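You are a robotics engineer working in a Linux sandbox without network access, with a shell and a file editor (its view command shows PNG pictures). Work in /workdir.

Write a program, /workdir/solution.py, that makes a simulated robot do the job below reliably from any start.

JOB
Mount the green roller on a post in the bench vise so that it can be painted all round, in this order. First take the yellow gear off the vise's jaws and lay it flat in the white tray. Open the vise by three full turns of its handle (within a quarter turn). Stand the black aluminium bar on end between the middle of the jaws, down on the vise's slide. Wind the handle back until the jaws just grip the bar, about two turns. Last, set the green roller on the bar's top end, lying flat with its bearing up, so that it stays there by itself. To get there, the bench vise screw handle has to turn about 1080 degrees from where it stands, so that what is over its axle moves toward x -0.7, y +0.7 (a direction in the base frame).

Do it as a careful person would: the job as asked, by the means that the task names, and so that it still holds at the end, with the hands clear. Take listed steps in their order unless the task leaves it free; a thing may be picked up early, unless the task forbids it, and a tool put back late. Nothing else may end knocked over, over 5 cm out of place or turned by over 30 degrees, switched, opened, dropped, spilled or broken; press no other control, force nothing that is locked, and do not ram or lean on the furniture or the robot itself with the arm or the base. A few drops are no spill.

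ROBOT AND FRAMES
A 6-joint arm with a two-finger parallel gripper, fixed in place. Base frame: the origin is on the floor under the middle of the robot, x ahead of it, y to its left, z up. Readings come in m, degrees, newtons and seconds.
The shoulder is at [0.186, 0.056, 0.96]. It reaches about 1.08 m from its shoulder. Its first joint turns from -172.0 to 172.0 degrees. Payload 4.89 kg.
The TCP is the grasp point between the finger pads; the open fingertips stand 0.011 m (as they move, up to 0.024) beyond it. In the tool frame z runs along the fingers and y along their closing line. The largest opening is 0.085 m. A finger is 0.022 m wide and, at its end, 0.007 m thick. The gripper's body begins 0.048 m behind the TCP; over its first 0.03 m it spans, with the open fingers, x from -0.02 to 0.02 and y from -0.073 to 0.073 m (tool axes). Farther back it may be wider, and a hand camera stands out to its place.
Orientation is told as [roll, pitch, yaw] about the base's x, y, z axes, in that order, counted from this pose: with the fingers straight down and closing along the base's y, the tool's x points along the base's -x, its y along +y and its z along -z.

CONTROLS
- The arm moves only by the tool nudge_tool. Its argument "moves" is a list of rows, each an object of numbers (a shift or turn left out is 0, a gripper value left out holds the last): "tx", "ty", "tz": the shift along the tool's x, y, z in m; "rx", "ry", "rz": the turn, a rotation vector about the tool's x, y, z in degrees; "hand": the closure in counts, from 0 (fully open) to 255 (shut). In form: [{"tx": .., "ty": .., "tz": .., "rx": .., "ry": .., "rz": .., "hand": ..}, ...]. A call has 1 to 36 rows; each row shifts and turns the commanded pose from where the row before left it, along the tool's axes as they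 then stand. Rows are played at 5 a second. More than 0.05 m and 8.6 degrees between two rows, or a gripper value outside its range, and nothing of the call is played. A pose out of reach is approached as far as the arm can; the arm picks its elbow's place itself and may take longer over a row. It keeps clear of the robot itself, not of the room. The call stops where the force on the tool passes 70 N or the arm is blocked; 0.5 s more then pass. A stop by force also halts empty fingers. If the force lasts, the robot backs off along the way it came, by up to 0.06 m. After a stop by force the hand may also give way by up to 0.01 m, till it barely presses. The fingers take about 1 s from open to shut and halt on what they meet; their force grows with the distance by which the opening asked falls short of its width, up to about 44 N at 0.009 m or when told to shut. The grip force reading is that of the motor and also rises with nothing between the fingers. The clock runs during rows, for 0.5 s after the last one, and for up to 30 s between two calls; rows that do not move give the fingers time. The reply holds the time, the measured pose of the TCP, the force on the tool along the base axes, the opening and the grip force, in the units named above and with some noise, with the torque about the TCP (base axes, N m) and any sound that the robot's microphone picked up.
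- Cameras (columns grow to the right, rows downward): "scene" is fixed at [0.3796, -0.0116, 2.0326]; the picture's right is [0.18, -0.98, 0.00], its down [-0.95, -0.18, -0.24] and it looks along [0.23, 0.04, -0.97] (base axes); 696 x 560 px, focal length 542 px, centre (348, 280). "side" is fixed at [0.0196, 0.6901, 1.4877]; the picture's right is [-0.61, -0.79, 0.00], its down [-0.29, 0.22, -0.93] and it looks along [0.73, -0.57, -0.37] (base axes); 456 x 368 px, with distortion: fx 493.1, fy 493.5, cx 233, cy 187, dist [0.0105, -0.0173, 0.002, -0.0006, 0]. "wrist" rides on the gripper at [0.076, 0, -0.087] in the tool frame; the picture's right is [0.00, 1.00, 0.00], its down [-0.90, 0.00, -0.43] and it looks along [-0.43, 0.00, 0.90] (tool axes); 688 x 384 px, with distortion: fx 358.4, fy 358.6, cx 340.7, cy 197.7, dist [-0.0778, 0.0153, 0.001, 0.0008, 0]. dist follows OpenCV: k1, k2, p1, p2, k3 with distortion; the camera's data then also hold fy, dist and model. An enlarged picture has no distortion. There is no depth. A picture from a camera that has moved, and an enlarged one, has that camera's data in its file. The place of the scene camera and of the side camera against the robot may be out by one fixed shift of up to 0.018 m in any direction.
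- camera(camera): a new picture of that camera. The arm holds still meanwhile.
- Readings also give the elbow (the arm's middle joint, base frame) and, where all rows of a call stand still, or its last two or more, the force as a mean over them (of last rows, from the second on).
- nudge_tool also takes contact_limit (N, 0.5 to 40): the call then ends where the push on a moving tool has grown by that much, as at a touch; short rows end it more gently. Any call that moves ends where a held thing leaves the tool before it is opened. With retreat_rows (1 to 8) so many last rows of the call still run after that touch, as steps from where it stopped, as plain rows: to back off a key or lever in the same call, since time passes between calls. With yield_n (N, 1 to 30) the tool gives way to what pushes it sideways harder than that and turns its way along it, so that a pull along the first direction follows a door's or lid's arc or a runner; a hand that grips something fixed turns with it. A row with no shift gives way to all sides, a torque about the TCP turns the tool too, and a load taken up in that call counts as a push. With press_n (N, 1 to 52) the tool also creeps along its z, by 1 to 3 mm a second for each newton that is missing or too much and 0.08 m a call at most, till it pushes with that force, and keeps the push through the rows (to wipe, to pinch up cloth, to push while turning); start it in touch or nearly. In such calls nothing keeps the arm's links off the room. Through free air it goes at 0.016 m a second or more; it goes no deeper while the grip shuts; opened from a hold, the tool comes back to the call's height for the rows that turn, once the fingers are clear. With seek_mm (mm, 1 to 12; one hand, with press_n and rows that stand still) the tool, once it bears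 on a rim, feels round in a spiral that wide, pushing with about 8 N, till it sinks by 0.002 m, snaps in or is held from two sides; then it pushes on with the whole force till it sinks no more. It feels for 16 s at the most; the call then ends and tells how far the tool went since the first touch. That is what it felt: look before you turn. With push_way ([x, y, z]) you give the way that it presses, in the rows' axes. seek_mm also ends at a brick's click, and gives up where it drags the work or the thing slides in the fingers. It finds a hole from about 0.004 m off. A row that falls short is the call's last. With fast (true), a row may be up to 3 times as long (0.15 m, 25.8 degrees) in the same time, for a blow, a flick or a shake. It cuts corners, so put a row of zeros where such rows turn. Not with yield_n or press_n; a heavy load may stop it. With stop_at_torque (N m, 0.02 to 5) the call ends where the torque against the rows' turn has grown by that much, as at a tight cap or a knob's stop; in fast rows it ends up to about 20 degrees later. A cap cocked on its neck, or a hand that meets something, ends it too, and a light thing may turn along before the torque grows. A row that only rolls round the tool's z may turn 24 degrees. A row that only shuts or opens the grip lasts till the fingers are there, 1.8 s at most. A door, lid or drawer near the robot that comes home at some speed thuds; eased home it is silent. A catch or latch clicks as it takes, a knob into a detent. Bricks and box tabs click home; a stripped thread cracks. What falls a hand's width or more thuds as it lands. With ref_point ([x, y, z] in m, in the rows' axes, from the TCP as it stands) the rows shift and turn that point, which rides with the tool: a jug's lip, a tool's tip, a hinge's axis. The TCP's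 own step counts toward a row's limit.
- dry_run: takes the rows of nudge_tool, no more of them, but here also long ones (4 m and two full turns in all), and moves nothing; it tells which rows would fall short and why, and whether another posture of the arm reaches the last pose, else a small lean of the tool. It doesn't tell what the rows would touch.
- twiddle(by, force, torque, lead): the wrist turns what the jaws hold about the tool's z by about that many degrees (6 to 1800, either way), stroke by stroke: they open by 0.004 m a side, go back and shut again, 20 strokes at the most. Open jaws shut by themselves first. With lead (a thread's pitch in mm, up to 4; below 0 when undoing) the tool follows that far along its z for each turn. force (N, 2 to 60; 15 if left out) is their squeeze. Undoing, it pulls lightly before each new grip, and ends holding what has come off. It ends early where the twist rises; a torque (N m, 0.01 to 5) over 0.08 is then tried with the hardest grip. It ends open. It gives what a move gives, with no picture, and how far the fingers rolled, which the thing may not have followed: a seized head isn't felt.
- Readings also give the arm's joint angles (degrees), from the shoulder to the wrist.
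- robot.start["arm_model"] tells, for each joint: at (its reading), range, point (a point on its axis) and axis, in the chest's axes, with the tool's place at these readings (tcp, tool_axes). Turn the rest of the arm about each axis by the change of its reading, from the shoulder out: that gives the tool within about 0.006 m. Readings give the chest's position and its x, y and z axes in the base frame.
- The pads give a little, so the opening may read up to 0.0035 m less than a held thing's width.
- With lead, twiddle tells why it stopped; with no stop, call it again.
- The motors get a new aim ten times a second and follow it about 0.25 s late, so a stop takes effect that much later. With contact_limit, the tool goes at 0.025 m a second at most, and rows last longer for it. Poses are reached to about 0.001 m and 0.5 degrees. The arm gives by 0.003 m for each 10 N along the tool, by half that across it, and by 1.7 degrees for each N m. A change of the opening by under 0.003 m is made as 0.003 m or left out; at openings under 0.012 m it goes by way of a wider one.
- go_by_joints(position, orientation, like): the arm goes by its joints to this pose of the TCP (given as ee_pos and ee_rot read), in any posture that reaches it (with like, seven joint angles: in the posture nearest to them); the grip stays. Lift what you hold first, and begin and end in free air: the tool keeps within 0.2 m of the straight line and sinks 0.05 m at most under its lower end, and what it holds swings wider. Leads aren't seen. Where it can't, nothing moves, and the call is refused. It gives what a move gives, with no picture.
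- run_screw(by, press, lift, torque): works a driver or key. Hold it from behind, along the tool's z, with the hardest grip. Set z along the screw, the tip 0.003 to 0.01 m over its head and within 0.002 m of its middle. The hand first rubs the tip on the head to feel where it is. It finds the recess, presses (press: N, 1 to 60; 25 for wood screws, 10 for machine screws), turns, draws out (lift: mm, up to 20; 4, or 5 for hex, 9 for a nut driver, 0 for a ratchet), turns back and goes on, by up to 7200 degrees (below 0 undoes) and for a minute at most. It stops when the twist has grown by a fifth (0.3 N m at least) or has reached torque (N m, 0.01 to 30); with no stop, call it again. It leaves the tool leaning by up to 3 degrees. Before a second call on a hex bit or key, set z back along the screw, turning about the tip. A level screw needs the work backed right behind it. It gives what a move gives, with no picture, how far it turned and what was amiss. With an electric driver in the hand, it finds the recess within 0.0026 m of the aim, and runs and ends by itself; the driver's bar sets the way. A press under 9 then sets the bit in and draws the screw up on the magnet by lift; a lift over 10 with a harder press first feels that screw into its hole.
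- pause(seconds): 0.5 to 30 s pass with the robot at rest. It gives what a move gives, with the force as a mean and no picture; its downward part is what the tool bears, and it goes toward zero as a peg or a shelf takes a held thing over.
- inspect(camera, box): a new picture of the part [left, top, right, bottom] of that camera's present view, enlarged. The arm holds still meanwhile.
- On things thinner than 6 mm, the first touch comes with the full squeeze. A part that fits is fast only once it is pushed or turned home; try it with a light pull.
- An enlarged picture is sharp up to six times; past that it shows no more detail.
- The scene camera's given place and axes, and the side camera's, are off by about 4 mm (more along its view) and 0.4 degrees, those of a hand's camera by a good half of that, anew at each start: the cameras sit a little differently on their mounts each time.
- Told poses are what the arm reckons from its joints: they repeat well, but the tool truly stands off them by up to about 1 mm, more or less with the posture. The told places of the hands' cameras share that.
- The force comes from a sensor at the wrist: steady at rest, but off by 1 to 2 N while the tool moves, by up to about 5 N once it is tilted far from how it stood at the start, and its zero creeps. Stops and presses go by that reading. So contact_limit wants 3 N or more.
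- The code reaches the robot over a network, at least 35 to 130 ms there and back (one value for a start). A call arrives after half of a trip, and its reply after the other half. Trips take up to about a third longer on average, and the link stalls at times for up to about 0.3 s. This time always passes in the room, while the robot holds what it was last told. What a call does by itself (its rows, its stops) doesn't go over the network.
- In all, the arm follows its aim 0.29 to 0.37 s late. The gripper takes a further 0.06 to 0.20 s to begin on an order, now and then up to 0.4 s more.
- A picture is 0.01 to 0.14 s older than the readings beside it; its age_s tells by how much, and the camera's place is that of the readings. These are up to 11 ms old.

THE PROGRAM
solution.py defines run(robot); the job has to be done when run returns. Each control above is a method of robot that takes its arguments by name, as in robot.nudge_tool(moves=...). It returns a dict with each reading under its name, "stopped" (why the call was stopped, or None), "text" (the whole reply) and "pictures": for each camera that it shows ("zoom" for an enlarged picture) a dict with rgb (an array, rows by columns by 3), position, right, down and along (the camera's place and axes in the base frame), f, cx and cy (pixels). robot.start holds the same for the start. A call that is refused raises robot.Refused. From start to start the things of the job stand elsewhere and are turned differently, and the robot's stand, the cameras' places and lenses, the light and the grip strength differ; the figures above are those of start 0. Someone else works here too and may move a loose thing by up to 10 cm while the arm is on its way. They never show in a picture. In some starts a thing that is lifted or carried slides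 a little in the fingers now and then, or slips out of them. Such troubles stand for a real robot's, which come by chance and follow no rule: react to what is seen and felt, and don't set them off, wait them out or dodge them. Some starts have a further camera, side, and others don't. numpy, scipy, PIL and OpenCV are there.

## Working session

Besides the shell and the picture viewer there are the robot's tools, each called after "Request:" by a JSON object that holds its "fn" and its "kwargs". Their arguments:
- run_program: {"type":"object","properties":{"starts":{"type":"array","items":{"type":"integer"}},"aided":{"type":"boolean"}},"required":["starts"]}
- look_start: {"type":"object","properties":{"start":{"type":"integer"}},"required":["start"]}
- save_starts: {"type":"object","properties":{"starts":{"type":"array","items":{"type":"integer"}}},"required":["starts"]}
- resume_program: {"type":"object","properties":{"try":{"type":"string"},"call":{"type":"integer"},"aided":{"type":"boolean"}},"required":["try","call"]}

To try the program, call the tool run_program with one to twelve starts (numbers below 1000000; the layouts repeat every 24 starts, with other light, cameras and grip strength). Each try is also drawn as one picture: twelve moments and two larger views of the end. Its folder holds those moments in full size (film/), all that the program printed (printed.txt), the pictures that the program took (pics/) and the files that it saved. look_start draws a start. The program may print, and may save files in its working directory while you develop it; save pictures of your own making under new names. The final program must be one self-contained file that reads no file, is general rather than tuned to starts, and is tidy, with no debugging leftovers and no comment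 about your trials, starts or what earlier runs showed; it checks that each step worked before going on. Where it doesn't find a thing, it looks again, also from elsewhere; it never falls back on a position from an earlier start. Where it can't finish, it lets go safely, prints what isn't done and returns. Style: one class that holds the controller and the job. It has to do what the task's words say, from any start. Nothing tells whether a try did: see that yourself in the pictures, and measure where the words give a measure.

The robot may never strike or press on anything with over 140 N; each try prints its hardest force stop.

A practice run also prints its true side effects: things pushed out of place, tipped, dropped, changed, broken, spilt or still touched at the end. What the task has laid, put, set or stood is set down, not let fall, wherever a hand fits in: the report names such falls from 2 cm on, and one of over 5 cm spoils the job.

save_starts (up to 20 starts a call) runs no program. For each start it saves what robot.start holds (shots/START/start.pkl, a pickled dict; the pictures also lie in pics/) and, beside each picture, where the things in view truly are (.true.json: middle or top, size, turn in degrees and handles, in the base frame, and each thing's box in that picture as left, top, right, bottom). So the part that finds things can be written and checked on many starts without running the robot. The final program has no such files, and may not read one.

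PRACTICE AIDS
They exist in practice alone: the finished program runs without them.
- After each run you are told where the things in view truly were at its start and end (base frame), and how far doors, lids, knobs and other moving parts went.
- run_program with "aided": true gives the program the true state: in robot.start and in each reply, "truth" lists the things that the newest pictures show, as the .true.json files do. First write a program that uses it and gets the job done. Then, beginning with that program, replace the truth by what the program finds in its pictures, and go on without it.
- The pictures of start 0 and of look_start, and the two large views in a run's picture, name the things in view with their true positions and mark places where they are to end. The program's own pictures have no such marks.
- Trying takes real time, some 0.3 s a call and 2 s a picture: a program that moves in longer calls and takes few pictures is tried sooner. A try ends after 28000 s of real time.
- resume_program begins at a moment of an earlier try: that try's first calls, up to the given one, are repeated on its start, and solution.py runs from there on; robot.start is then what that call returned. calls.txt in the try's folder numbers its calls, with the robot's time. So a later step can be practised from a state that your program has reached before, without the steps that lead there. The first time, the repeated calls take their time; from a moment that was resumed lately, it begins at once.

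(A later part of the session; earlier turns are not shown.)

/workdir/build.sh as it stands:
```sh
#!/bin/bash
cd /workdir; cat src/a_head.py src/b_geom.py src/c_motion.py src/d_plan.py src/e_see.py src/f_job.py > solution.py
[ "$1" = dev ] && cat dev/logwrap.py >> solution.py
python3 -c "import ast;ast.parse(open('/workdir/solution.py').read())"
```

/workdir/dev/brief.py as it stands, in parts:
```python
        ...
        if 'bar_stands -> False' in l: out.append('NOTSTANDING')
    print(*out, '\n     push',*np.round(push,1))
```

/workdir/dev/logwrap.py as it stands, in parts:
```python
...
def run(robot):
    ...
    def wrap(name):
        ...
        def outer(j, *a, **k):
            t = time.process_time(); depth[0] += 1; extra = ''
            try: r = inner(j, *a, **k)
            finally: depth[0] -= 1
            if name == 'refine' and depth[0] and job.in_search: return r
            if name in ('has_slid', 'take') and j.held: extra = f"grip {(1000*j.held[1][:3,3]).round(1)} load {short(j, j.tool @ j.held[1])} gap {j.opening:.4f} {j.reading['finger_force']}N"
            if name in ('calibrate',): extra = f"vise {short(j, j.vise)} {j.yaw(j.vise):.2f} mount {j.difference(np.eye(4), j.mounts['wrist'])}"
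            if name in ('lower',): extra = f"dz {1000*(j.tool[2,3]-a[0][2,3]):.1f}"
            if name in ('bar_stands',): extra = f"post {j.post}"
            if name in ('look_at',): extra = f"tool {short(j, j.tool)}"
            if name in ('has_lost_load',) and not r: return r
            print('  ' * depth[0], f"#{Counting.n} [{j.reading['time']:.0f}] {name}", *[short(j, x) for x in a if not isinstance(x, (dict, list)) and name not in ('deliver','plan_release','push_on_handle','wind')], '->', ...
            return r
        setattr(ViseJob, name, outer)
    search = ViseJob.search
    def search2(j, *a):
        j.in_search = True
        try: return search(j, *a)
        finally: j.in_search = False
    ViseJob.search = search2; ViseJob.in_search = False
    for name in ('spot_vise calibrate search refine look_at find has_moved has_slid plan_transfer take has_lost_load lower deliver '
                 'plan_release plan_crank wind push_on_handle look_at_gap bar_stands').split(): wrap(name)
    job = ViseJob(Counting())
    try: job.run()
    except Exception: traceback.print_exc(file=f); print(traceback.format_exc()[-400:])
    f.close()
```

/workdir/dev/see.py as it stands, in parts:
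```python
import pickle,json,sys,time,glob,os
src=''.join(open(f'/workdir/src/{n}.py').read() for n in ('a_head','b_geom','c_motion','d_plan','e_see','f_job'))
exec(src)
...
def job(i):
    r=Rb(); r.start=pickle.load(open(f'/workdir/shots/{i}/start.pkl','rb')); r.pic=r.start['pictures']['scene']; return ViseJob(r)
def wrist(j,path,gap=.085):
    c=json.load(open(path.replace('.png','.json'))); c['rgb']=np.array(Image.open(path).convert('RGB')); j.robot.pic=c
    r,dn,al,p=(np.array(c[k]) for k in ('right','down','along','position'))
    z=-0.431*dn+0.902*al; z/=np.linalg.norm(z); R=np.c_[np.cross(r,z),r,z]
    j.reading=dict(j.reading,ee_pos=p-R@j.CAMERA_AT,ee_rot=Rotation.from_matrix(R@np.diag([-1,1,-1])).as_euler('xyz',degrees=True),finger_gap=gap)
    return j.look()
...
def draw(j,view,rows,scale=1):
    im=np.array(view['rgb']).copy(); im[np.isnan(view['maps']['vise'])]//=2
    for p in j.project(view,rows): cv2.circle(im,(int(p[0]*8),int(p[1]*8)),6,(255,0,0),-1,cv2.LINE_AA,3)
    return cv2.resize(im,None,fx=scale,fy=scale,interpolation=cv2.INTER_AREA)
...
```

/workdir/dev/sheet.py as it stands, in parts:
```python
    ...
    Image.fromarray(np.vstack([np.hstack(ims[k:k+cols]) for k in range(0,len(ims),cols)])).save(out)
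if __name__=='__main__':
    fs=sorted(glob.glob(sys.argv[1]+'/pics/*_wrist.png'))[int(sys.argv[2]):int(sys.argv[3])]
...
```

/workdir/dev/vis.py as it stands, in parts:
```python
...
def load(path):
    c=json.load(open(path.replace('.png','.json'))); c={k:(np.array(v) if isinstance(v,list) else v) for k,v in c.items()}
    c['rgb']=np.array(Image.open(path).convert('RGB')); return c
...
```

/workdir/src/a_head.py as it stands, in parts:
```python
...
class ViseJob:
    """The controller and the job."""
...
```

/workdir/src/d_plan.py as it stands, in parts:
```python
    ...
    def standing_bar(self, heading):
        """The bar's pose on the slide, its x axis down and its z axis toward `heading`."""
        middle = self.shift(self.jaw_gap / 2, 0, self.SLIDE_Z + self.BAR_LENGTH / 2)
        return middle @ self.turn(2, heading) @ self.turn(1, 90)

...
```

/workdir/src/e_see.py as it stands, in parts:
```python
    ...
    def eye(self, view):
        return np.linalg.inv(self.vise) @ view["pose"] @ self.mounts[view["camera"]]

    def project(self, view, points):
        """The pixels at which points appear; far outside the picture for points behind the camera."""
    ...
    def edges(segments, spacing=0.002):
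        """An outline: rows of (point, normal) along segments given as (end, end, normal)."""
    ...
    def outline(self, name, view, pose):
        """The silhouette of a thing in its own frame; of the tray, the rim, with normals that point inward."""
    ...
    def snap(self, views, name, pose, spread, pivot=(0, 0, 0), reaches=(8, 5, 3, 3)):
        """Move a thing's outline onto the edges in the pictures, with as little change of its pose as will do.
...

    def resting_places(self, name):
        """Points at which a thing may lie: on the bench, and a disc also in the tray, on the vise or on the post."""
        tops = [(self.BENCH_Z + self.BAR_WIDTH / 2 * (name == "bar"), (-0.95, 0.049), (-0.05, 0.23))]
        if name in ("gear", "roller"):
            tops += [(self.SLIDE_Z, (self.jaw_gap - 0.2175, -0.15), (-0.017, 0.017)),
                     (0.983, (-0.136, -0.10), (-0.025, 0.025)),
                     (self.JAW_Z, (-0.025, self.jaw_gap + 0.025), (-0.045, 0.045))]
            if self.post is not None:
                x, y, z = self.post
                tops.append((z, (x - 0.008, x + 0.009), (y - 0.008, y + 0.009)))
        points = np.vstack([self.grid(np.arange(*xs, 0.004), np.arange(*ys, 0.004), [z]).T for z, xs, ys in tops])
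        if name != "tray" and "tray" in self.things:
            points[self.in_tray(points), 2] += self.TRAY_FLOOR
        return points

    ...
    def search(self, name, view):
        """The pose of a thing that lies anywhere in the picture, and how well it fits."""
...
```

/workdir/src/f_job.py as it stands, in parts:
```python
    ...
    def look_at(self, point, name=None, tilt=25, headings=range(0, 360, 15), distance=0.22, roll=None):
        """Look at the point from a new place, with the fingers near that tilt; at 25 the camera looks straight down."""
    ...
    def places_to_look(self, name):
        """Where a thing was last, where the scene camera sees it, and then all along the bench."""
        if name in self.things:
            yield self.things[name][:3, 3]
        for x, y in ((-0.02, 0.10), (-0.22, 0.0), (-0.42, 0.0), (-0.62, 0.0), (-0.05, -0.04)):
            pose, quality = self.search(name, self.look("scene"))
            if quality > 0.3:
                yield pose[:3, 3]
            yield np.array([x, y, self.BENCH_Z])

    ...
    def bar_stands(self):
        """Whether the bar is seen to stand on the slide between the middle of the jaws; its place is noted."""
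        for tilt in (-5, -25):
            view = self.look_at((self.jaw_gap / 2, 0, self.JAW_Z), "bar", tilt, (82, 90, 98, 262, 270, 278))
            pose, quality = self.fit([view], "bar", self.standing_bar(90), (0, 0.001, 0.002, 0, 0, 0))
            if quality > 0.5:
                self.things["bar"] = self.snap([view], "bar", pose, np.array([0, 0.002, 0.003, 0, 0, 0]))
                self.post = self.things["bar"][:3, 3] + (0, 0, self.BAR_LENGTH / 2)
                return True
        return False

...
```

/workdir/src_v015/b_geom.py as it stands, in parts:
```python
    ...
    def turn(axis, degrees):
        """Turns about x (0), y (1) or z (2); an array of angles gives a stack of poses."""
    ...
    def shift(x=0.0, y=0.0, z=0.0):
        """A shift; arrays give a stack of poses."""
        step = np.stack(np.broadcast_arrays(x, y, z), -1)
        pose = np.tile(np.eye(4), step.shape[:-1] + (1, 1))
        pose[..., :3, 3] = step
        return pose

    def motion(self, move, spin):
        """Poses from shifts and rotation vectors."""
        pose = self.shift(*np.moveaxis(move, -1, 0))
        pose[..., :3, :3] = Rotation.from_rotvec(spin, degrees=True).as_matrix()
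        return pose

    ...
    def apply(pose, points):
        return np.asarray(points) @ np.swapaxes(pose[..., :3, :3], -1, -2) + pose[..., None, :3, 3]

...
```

```bash
cd /workdir; python3 dev/brief.py 016; for i in 1 3 4 5 9 10; do echo == $i; grep -E "bar_stands|has_slid|find roller|look_at .*bar -" runs/016_start$i/log.txt | cut -c1-190; done
```

```text
== 1
     #42 [126] look_at [-0.2642  0.0176  0.895 ] bar -> wrist tool P[-248.1   43.1 1002.6] y-120 t25.1 (0.1s)
     #48 [138] look_at [-0.2635  0.0175  0.895 ] bar -> wrist tool P[-285.1   -3.8 1004.2] y45 t24.8 (0.1s)
     #50 [141] look_at [-0.3284  0.0073  0.895 ] bar -> wrist tool P[-343.7  -18.4 1004.2] y60 t25.2 (0.1s)
   #60 [168] has_slid -> False grip [27.2 -0.  45.3] load P[  13.9    0.3 1119.8] y-108 t89.8 gap 0.0199 26.8N (0.1s)
   #67 [182] look_at (0.014, 0, 1.042) bar -5 (82, 90, 98, 262, 270, 278) -> wrist tool P[  13.5  -59.3 1203.5] y-90 t5.4 (0.1s)
 #67 [182] bar_stands -> True post [0.0146 0.0026 1.085 ] (0.1s)
   #90 [242] look_at (0.009844, 0, 1.042) bar -5 (82, 90, 98, 262, 270, 278) -> wrist tool P[   5.5  -28.1 1151.7] y-98 t5.1 (0.5s)
 #90 [242] bar_stands -> True post [0.0102 0.0019 1.085 ] (0.6s)
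   #92 [246] find roller -> P[-486.4    2.8  885. ] y0 t0.0  (0.1s)
   #100 [264] has_slid -> True grip [ 5.2  0.  27.6] load P[  11.     3.4 1097.9] y90 t1.7 gap 0.0483 26.1N (0.2s)
   #103 [266] has_slid -> False grip [ 5.2  0.  27.6] load P[   9.5    2.9 1101.1] y90 t0.3 gap 0.0483 26.5N (0.3s)
 #110 [278] find roller -> P[  11.3    1.  1085. ] y0 t0.0  (0.2s)
== 3
     #41 [125] look_at [-0.2901  0.0106  0.895 ] bar -> wrist tool P[-275.3   36.7 1004.5] y-120 t25.3 (0.1s)
   #49 [146] has_slid -> False grip [37.   0.  32.7] load P[  15.3    1.2 1118.2] y-150 t89.9 gap 0.0200 43.1N (0.1s)
   #56 [161] look_at (0.014, 0, 1.042) bar -5 (82, 90, 98, 262, 270, 278) -> wrist tool P[  22.5  -57.9 1203.5] y-82 t5.0 (0.1s)
 #56 [161] bar_stands -> True post [0.0126 0.0024 1.085 ] (0.2s)
   #79 [220] look_at (0.009844, 0, 1.042) bar -5 (82, 90, 98, 262, 270, 278) -> wrist tool P[   5.3  -29.3 1151.2] y-98 t5.1 (0.4s)
 #79 [220] bar_stands -> True post [ 0.009  -0.0037  1.085 ] (0.5s)
   #81 [224] find roller -> P[-486.     4.8  885. ] y0 t0.0  (0.1s)
   #94 [247] find roller -> P[-407.9  -16.8  885. ] y0 t0.0  (0.6s)
   #102 [268] has_slid -> False grip [-2.8 -0.  23.7] load P[   8.5   -5.8 1102.6] y0 t0.1 gap 0.0496 41.6N (0.2s)
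 #109 [278] find roller -> P[   9.6   -2.7 1085. ] y0 t0.0  (0.3s)
== 4
     #42 [118] look_at [-0.2778  0.0094  0.895 ] bar -> wrist tool P[-306.2   16.6 1002.9] y-15 t25.1 (0.1s)
     #48 [132] look_at [-0.2764  0.0073  0.895 ] bar -> wrist tool P[-261.6  -19.3 1003.7] y120 t25.4 (0.1s)
     #50 [134] look_at [-0.333   0.0056  0.895 ] bar -> wrist tool P[-317.9  -19.5 1004.1] y120 t24.6 (0.1s)
     #56 [148] look_at [-0.3333  0.0032  0.895 ] bar -> wrist tool P[-363.6    3.  1004.1] y0 t25.1 (0.1s)
   #63 [163] has_slid -> True grip [41.6 -0.  20.2] load P[  13.5    4.8 1121.9] y-96 t85.8 gap 0.0199 25.9N (0.1s)
     #72 [182] look_at [-0.3111 -0.0099  0.8942] bar -> wrist tool P[-281.9   -9.9 1063.2] y180 t24.8 (0.1s)
     #84 [206] look_at [-0.2658 -0.0087  0.885 ] bar -> wrist tool P[-294.5   -0.8  993.3] y-15 t24.8 (0.1s)
   #92 [223] has_slid -> True grip [28. -0. 49.] load P[  14.     3.6 1116.2] y103 t88.9 gap 0.0199 26.0N (0.1s)
   #95 [226] has_slid -> False grip [28. -0. 49.] load P[  13.6   -0.2 1119.3] y111 t89.7 gap 0.0199 25.5N (0.1s)
   #102 [240] look_at (0.014, 0, 1.042) bar -5 (82, 90, 98, 262, 270, 278) -> wrist tool P[  14.   -59.2 1202.6] y-90 t5.0 (0.1s)
 #102 [240] bar_stands -> True post [ 0.0142 -0.0026  1.085 ] (0.1s)
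   #125 [296] look_at (0.009844, 0, 1.042) bar -5 (82, 90, 98, 262, 270, 278) -> wrist tool P[   1.3  -58.  1203.2] y-98 t5.2 (0.3s)
 #125 [296] bar_stands -> True post [ 0.0094 -0.0036  1.085 ] (0.4s)
   #127 [300] find roller -> P[-487.     2.4  885. ] y0 t0.0  (0.1s)
   #135 [319] has_slid -> False grip [-2.8  0.  23.7] load P[  10.9   -1.5 1099.6] y-179 t0.3 gap 0.0495 25.6N (0.2s)
 #142 [329] find roller -> P[   9.5   -4.5 1085. ] y0 t0.0  (0.2s)
== 5
     #41 [121] look_at [-0.3955  0.0194  0.895 ] bar -> wrist tool P[-369.3   34.9 1002.8] y-150 t24.8 (0.1s)
   #51 [151] has_slid -> False grip [27.2 -0.  45.3] load P[  13.6   -0.4 1119.9] y57 t89.8 gap 0.0200 39.9N (0.1s)
   #58 [165] look_at (0.014, 0, 1.042) bar -5 (82, 90, 98, 262, 270, 278) -> wrist tool P[  13.7  -60.  1202.8] y-90 t5.2 (0.1s)
 #58 [165] bar_stands -> True post [0.0141 0.0001 1.085 ] (0.1s)
   #81 [225] look_at (0.009844, 0, 1.042) bar -5 (82, 90, 98, 262, 270, 278) -> wrist tool P[  17.3   58.3 1202.1] y82 t4.9 (0.3s)
 #81 [225] bar_stands -> True post [0.0099 0.0024 1.085 ] (0.4s)
   #83 [230] find roller -> P[-487.2    3.7  885. ] y0 t0.0  (0.1s)
   #91 [250] has_slid -> True grip [ 6.9  0.  30.2] load P[  10.2    6.5 1095. ] y90 t0.2 gap 0.0484 39.1N (0.2s)
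   #94 [252] has_slid -> False grip [ 6.9  0.  30.2] load P[   9.4    1.6 1101.5] y90 t0.4 gap 0.0484 39.1N (0.3s)
 #101 [265] find roller -> P[  11.1    1.5 1085. ] y0 t0.0  (0.2s)
== 9
     #43 [128] look_at [-0.3635  0.0532  0.895 ] bar -> wrist tool P[-338.4   67.7 1064.6] y-150 t25.0 (0.1s)
     #56 [151] look_at [-0.34   -0.0003  0.8953] bar -> wrist tool P[-311.3   -7.6 1004.6] y165 t24.9 (0.1s)
   #64 [173] has_slid -> True grip [36.5 -0.  37.9] load P[  14.4    3.5 1118.6] y92 t87.8 gap 0.0200 44.1N (0.1s)
   #67 [176] has_slid -> False grip [36.5 -0.  37.9] load P[  14.6    0.4 1119.7] y131 t89.8 gap 0.0200 43.5N (0.1s)
   #74 [192] look_at (0.014, 0, 1.042) bar -5 (82, 90, 98, 262, 270, 278) -> wrist tool P[  14.6  -59.4 1203.4] y-90 t4.8 (0.1s)
 #74 [192] bar_stands -> True post [ 0.0151 -0.0038  1.085 ] (0.2s)
   #97 [249] look_at (0.009844, 0, 1.042) bar -5 (82, 90, 98, 262, 270, 278) -> wrist tool P[   2.  -60. 1203.] y-98 t5.1 (0.2s)
 #97 [249] bar_stands -> True post [ 0.0094 -0.004   1.085 ] (0.3s)
   #99 [253] find roller -> P[-487.1    4.2  885. ] y0 t0.0  (0.2s)
   #107 [271] has_slid -> False grip [ 0.   0.  22.2] load P[  10.5   -4.3 1098.9] y97 t0.2 gap 0.0483 42.7N (0.3s)
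 #114 [284] find roller -> P[   9.2   -4.1 1085. ] y0 t0.0  (0.2s)
== 10
     #42 [121] look_at [-0.3839  0.0476  0.895 ] bar -> wrist tool P[-358.1   31.2 1002.2] y150 t24.9 (0.1s)
     #55 [145] look_at [-0.3799  0.0007  0.8956] bar -> wrist tool P[-349.7    1.7 1004.5] y180 t25.0 (0.1s)
   #63 [161] has_slid -> False grip [37.   0.  32.7] load P[  13.9    0.7 1120.5] y55 t89.7 gap 0.0199 44.1N (0.1s)
   #70 [176] look_at (0.014, 0, 1.042) bar -5 (82, 90, 98, 262, 270, 278) -> wrist tool P[  14.7  -59.4 1202.6] y-90 t5.2 (0.1s)
 #70 [176] bar_stands -> True post [ 0.0136 -0.0004  1.085 ] (0.1s)
   #93 [234] look_at (0.009844, 0, 1.042) bar -5 (82, 90, 98, 262, 270, 278) -> wrist tool P[   5.1  -28.3 1151.1] y-98 t4.7 (0.2s)
 #93 [234] bar_stands -> True post [ 0.0092 -0.003   1.085 ] (0.3s)
   #95 [238] find roller -> P[-487.     3.1  885. ] y0 t0.0  (0.2s)
   #103 [252] has_slid -> False grip [-8.3 -0.  23.9] load P[   8.1   -6.2 1103.1] y-8 t0.3 gap 0.0500 43.8N (0.2s)
 #110 [262] find roller -> P[   9.6   -2.9 1085. ] y0 t0.0  (0.2s)Traceback (most recent call last):
  File "/workdir/dev/brief.py", line 11, in <module>
    if m: push.append(float(m[1]))
                      ~~~~~^^^^^^
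ValueError: could not convert string to float: '[-0.3983'
```

```bash
cd /workdir && sed -i "s/m=re.search(r'push_on_handle -> (\\\\S+)',l)/m=None/" dev/brief.py && python3 dev/brief.py 016 | grep -v push; sed -n '/#58 /,/#92 /p' runs/016_start4/log.txt | cut -c1-200; ls runs/016_start3/pics/*wrist.png | tail -9 | tr '\n' ' '; sed -n '/#63 /,/#92 /p' runs/016_start4/log.txt | cut -c1-200
```

```text
== 1 cal 0.45 err 0.9,0.2,-0.1 |gear dz2.9 gap17.6 gap29.1 MOVED-bar |bar dz0.4 |roller slid dz0.0 
== 3 cal 0.50 err 1.1,0.3,-0.1 |gear dz-0.3 gap17.6 gap29.0 |bar dz-0.8 MOVED-roller |roller dz1.0 
== 4 cal 0.56 err -0.3,1.1,-0.4 |gear dz0.3 gap17.5 gap29.2 MOVED-bar MOVED-bar |bar slid dz-0.9 |bar LOST#81 |bar slid dz-0.4 |roller dz0.2 
== 5 cal 0.51 err -0.8,-1.2,-0.1 |gear dz0.4 gap17.5 gap29.3 |bar dz0.8 |roller slid dz0.2 
== 9 cal 0.57 err -0.9,1.0,-0.2 |gear dz-0.2 gap17.1 gap29.0 |bar dz0.3 |bar slid dz-0.6 |roller dz-0.0 
== 10 cal 0.54 err -1.3,-0.6,-0.2 |gear dz0.6 gap17.6 gap28.9 |bar dz0.6 |bar dz-0.4 |roller dz0.3 
runs/016_start3/pics/103_wrist.png runs/016_start3/pics/106_wrist.png runs/016_start3/pics/111_wrist.png runs/016_start3/pics/114_wrist.png runs/016_start3/pics/117_wrist.png runs/016_start3/pics/120_wrist.png runs/016_start3/pics/124_wrist.png runs/016_start3/pics/129_wrist.png runs/016_start3/pics/137_wrist.png    #63 [163] has_slid -> True grip [41.6 -0.  20.2] load P[  13.5    4.8 1121.9] y-96 t85.8 gap 0.0199 25.9N (0.1s)
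   #63 [163] plan_release -> None  (0.0s)
   #63 [163] plan_release -> (arr(31, 4, 4), P[-268.4    1.1  912. ] y-165 t4.4)  (0.2s)
     #67 STOP stopped in row 13: the force on the tool changed by as much as was ask [ 0.2 -0.4  0. ] 0.0199
   #67 [176] lower P[-268.4    1.1  912. ] y-165 t4.4 -> True dz -0.9 (0.0s)
 #69 [179] deliver -> False  (0.5s)
     #72 [182] look_at [-0.3111 -0.0099  0.8942] bar -> wrist tool P[-281.9   -9.9 1063.2] y180 t24.8 (0.1s)
     #72 [182] search bar -> (P[-316.1  -11.3  895. ] y15 t0.0, 0.91)  (1.0s)
   #72 [182] find bar -> P[-316.1  -11.3  895. ] y15 t0.0  (1.1s)
   #72 [182] plan_transfer bar -> (P[-364.3  -24.1  912.2] y15 t40.0, arr(35, 4, 4), P[  14.   -17.2 1075. ] y-90 t50.0, True)  (0.2s)
     #75 [191] refine bar P[-316.1  -11.3  895. ] y15 t0.0 -> (P[-315.4  -11.4  895. ] y15 t0.0, 0.9351)  (0.3s)
   #75 [191] has_moved bar -> False  (0.3s)
 #77 [196] take bar -> (arr(35, 4, 4), P[  14.   -17.2 1075. ] y-90 t50.0, True) grip [27.2 -0.  45.3] load P[-316.2  -11.   894.5] y15 t0.2 gap 0.0199 25.9N (1.6s)
   #79 STOP stopped in row 6: the held thing left the tool; the commanded pose is  [ 0.3  0.4 -1.2] 0.0
   #81 [202] has_lost_load -> True  (0.0s)
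 #81 [202] deliver -> False  (0.0s)
     #84 [206] look_at [-0.2658 -0.0087  0.885 ] bar -> wrist tool P[-294.5   -0.8  993.3] y-15 t24.8 (0.1s)
     #84 [206] search bar -> (P[-289.9  -11.3  895. ] y8 t0.0, 0.9476)  (1.0s)
   #84 [206] find bar -> P[-289.9  -11.3  895. ] y8 t0.0  (1.1s)
   #84 [206] plan_transfer bar -> (P[-339.3  -18.4  912.2] y8 t40.0, arr(34, 4, 4), P[  14.   -17.2 1075. ] y-90 t50.0, True)  (0.2s)
     #87 [210] refine bar P[-289.9  -11.3  895. ] y8 t0.0 -> (P[-289.5  -11.1  895. ] y8 t0.0, 0.9334)  (0.3s)
   #87 [210] has_moved bar -> False  (0.3s)
 #89 [214] take bar -> (arr(34, 4, 4), P[  14.   -17.2 1075. ] y-90 t50.0, True) grip [27.2 -0.  45.3] load P[-289.9  -11.1  895.2] y8 t0.3 gap 0.0199 26.2N (1.6s)
   #92 [223] has_slid -> True grip [28. -0. 49.] load P[  14.     3.6 1116.2] y103 t88.9 gap 0.0199 26.0N (0.1s)
```

```bash
cd /workdir && cat > dev/t.py <<'E'
import sys,re; sys.path.insert(0,'/workdir/dev')
from see import *
def setup(run):
    i=int(run.split('start')[1]); j=job(i); L=open(f'runs/{run}/log.txt').read()
    m=re.search(r'calibrate -> (\S+) vise P\[\s*(\S+)\s+(\S+).*t0.0 (\S+) mount \(array\((.*?)\), array\((.*?)\)\)',L)
    j.vise=j.shift(float(m[2])/1000,float(m[3])/1000)@j.turn(2,float(m[4])); j.mounts['wrist']=j.motion(np.array(eval(m[5])),np.array(eval(m[6])))
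    fs=sorted(glob.glob(f'runs/{run}/pics/*_wrist.png'))[1:]
    return j,L,fs
def near(j,fs,p):
    best=[]
    for f in fs:
        c=json.load(open(f.replace('.png','.json')))
        r,dn,al,pp=(np.array(c[k]) for k in ('right','down','along','position'))
        z=-0.431*dn+0.902*al; z/=np.linalg.norm(z); R=np.c_[np.cross(r,z),r,z]
        best.append(np.linalg.norm(j.apply(np.linalg.inv(j.vise),[pp-R@j.CAMERA_AT])[0]-p))
    return fs[int(np.argmin(best))]
if __name__=='__main__':
  ims=[]
  for run in ('016_start3','016_start10','016_start5','016_start1'):
    j,L,fs=setup(run)
    for m in re.finditer(r'look_at \((\S+), 0, 1.042\) bar .*tool P\[\s*(\S+)\s+(\S+)\s+(\S+?)\s*\].*\n.*post \[\s*(\S+)\s+(\S+)',L):
        f=near(j,fs,np.array([float(m[k]) for k in (2,3,4)])/1000); v=wrist(j,f)
        j.handle_angle=(2*float(m[1])-.016)/.004*360
        pose=j.shift(float(m[5])-j.jaw_gap/2,float(m[6]))@j.standing_bar(90)
        o=j.outline('bar',v,pose); im=draw(j,v,j.apply(pose,o[:,:3]))
        c=j.project(v,pose[None,:3,3]+(0,0,.03))[0].astype(int)
        ims.append(cv2.resize(np.pad(im,((100,100),(0,0),(0,0)))[c[1]+20:c[1]+180,c[0]-75:c[0]+75],None,fx=2,fy=2))
  Image.fromarray(np.vstack([np.hstack(ims[:4]),np.hstack(ims[4:])])).save('v/a.png')
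E
python3 dev/t.py; cp dev/t.py dev/replay.py
```

```text
(no output)
```

View /workdir/v/a.png

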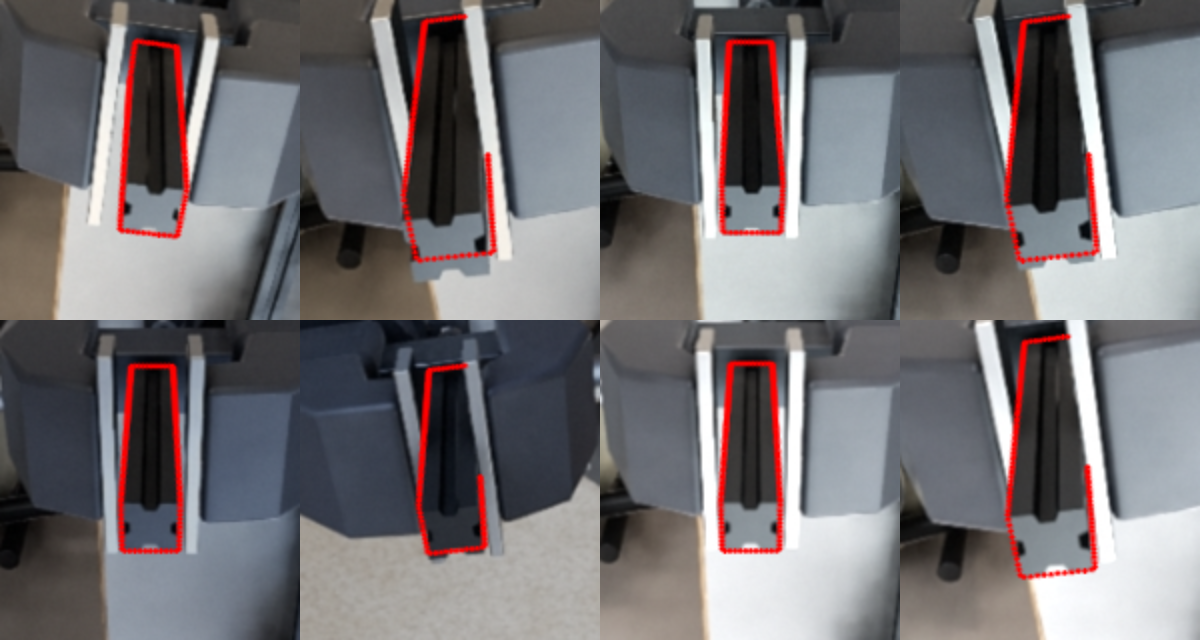

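```bash
cd /workdir && cat > dev/ed.py <<'E'
def sub(f,a,b):
    f='/workdir/src/'+f+'.py'; s=open(f).read(); assert s.count(a)==1,(f,a,s.count(a)); open(f,'w').write(s.replace(a,b))
def swap(f,start,end,new):
    f='/workdir/src/'+f+'.py'; s=open(f).read(); assert s.count(start)==1 and s.count(end)==1,(s.count(start),s.count(end))
    open(f,'w').write(s[:s.index(start)]+new+s[s.index(end):])
E
python3 - <<'E'
import sys; sys.path.insert(0,'dev')
from ed import *
sub('e_see','''    def resting_places(self, name):''','''    def measure_post(self, view):
        """The pose of the bar as it stands on the slide, and how well its sides and its top end fit."""
        pose, quality = self.fit([view], "bar", self.standing_bar(90), (0, 0.001, 0.002, 0, 0, 0))
        top, half, away = -self.BAR_LENGTH / 2, self.BAR_WIDTH / 2, -np.sign(self.eye(view)[1, 3])
        top_edges = self.edges([((top, -half, z), (top, half, z), (0, 0, away)) for z in (-half, half)], 0.001)
        pose, top_quality = self.fit([view], "bar", pose, (0, 0, 0.0005, 0, 0, 0), top_edges, 24)
        return pose, min(quality, 2 * top_quality)

    def resting_places(self, name):''')
sub('f_job','''            pose, quality = self.fit([view], "bar", self.standing_bar(90), (0, 0.001, 0.002, 0, 0, 0))
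            if quality > 0.5:
                self.things["bar"] = self.snap([view], "bar", pose, np.array([0, 0.002, 0.003, 0, 0, 0]))
                self.post = self.things["bar"][:3, 3] + (0, 0, self.BAR_LENGTH / 2)
''','''            pose, quality = self.measure_post(view)
            if quality > 0.5:
                self.things["bar"], self.post = pose, pose[:3, 3] + (0, 0, self.BAR_LENGTH / 2)
''')
E
cat > dev/t.py <<'E'
import sys; sys.path.insert(0,'/workdir/dev')
from replay import *
for run in sorted(glob.glob('runs/01[456]_*')):
    run=run[5:]; j,L,fs=setup(run); out=[]
    fit=j.fit; qs=[]
    def f2(*a,**k): r=fit(*a,**k); qs.append(r[1]); return r
    j.fit=f2
    for m in re.finditer(r'look_at \((\S+), 0, 1.042\) (bar)?.*tool P\[\s*(\S+)\s+(\S+)\s+(\S+?)\s*\]',L):
        if m[1]=='0.008': continue
        f=near(j,fs,np.array([float(m[k]) for k in (3,4,5)])/1000); v=wrist(j,f)
        j.handle_angle=(2*float(m[1])-.016)/.004*360
        p,q=j.measure_post(v); out.append(f"{'bar' if m[2] else 'none'} {1000*p[0,3]:.1f},{1000*p[1,3]:.1f} q{qs[-2]:.2f},{qs[-1]:.2f}")
    print(run,' | '.join(out))
E
python3 dev/t.py
```

```text
014_start0 none 11.8,-2.2 q0.93,0.31 | bar 13.6,-2.0 q0.75,0.28 | none 10.3,0.7 q0.82,0.21 | bar 9.9,-0.4 q0.59,0.31
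015_start1 
015_start2 none 14.6,-0.7 q0.96,0.32 | bar 13.9,-2.1 q0.75,0.41 | bar 8.9,-1.9 q0.60,0.27
015_start3 
015_start4 none 13.5,-1.7 q0.93,0.30 | bar 11.4,-0.2 q0.70,0.28
015_start5 none 13.4,-1.5 q0.98,0.38 | bar 14.3,-1.4 q0.81,0.36 | bar 10.3,-1.0 q0.78,0.58
015_start6 none 15.0,-1.2 q0.94,0.34 | bar 13.3,-1.5 q0.75,0.40 | bar 9.8,-2.3 q0.66,0.27
015_start7 none 12.7,-0.4 q0.92,0.36 | bar 13.0,1.4 q0.79,0.26 | bar 9.6,-17.4 q0.71,0.41
015_start8 none 12.7,-2.5 q0.94,0.30 | bar 14.0,0.3 q0.76,0.41 | bar 9.2,-0.4 q0.57,0.32
016_start1 none 13.6,1.7 q0.98,0.39 | bar 14.5,2.4 q0.91,0.52 | bar 9.6,1.9 q0.55,0.57
016_start10 none 14.6,-0.9 q0.96,0.37 | bar 13.8,0.5 q0.96,0.57 | bar 9.0,-0.3 q0.63,0.58
016_start3 none 13.2,-2.0 q0.97,0.37 | bar 13.1,2.9 q0.84,0.51 | bar 9.4,3.3 q0.64,0.51
016_start4 none 13.6,-1.0 q0.95,0.31 | bar 14.3,-2.7 q0.93,0.59 | bar 9.4,-2.7 q0.55,0.62
016_start5 none 15.4,2.0 q0.99,0.36 | bar 14.1,-0.1 q0.89,0.59 | bar 9.7,-0.1 q0.57,0.52
016_start9 none 14.4,-1.2 q0.97,0.32 | bar 14.9,-4.1 q0.93,0.57 | bar 9.3,-3.9 q0.72,0.62
```

```bash
cd /workdir && cat >> dev/logwrap.py <<'E'


_open = ViseJob.open_vise
def _open2(j):
    _open(j)
    j.look_at((j.jaw_gap / 2, 0, j.JAW_Z), "none", -5, (82, 90, 98, 262, 270, 278))
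ViseJob.open_vise = _open2
E
python3 - <<'E'
import sys; sys.path.insert(0,'dev')
from ed import *
sub('e_see','''        pose, quality = self.fit([view], "bar", self.standing_bar(90), (0, 0.001, 0.002, 0, 0, 0))
''','''        pose = self.fit([view], "bar", self.standing_bar(90), (0, 0.001, 0, 0, 0, 0))[0]
''')
sub('e_see','''        pose, top_quality = self.fit([view], "bar", pose, (0, 0, 0.0005, 0, 0, 0), top_edges, 24)
        return pose, min(quality, 2 * top_quality)
''','''        return self.fit([view], "bar", pose, (0, 0, 0.0005, 0, 0, 0), top_edges, 24)
''')
sub('f_job','''            if quality > 0.5:
                self.things["bar"], self.post''','''            if quality > 0.3:
                self.things["bar"], self.post''')
E
python3 - <<'E'
s=open('/workdir/dev/logwrap.py').read()
s=s.replace("plan_release plan_crank wind push_on_handle look_at_gap bar_stands","plan_release plan_crank wind push_on_handle look_at_gap bar_stands measure_post")
s=s.replace("if name in ('bar_stands',)","if name == 'push_on_handle': extra = f'ang {a[0]:.0f}'\n            if name in ('bar_stands',)")
open('/workdir/dev/logwrap.py','w').write(s)
s=open('/workdir/dev/brief.py').read()
s=s.replace("m=None\n        if m: push.append(float(m[1]))","m=re.search(r'push_on_handle -> \\[(.*)\\] ang (\\S+)',l)\n        if m: push.append([*map(float,m[1].split()),float(m[2])])\n        m=re.search(r'measure_post .*, (\\S+)\\)',l)\n        if m: out.append(f'post{float(m[1]):.2f}')")
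s=s.replace("    print(*out, '\\n     push',*np.round(push,1))","    if push:\n        push=np.array(push); push=((push[:,:3]-np.median(push[:5,:3],0))*ViseJob.turn(0,push[:,3])[:,:3,1]).sum(1)[5:]\n    print(*out, '\\n     push',*np.round(push,1))")
open('/workdir/dev/brief.py','w').write(s)
E
./build.sh dev; tail -22 dev/brief.py | head -30
```

```text
        m=re.search(r'calibrate -> (\S+) vise P\[\s*(\S+)\s+(\S+).*t0.0 (\S+)',l)
        if m: out.append(f"cal {float(m[1]):.2f} err {float(m[2])-1000*T[0,3]:.1f},{float(m[3])-1000*T[1,3]:.1f},{ViseJob.wrap(float(m[4])-ViseJob.yaw(T)):.1f}")
        m=re.search(r'push_on_handle -> \[(.*)\] ang (\S+)',l)
        if m: push.append([*map(float,m[1].split()),float(m[2])])
        m=re.search(r'measure_post .*, (\S+)\)',l)
        if m: out.append(f'post{float(m[1]):.2f}')
        m=re.search(r'look_at_gap -> (\S+)',l)
        if m: out.append(f'gap{1000*float(m[1]):.1f}')
        m=re.search(r'has_moved (\w+) -> True',l)
        if m: out.append('MOVED-'+m[1])
        if 'has_slid -> True' in l: out.append('slid')
        m=re.search(r'#(\d+).*has_lost_load -> True',l)
        if m: out.append('LOST#'+m[1])
        m=re.search(r'lower .*-> (\w+) dz (\S+)',l)
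        if m: out.append(f'dz{m[2]}'+('' if m[1]=='True' else '!'))
        m=re.search(r'take (\w+) ->',l)
        if m: out.append('|'+m[1])
        if 'STOP' in l and 'changed by as much' not in l and 'left the tool' not in l: out.append('['+l.strip()[:70]+']')
        if 'bar_stands -> False' in l: out.append('NOTSTANDING')
    if push:
        push=np.array(push); push=((push[:,:3]-np.median(push[:5,:3],0))*ViseJob.turn(0,push[:,3])[:,:3,1]).sum(1)[5:]
    print(*out, '\n     push',*np.round(push,1))
```

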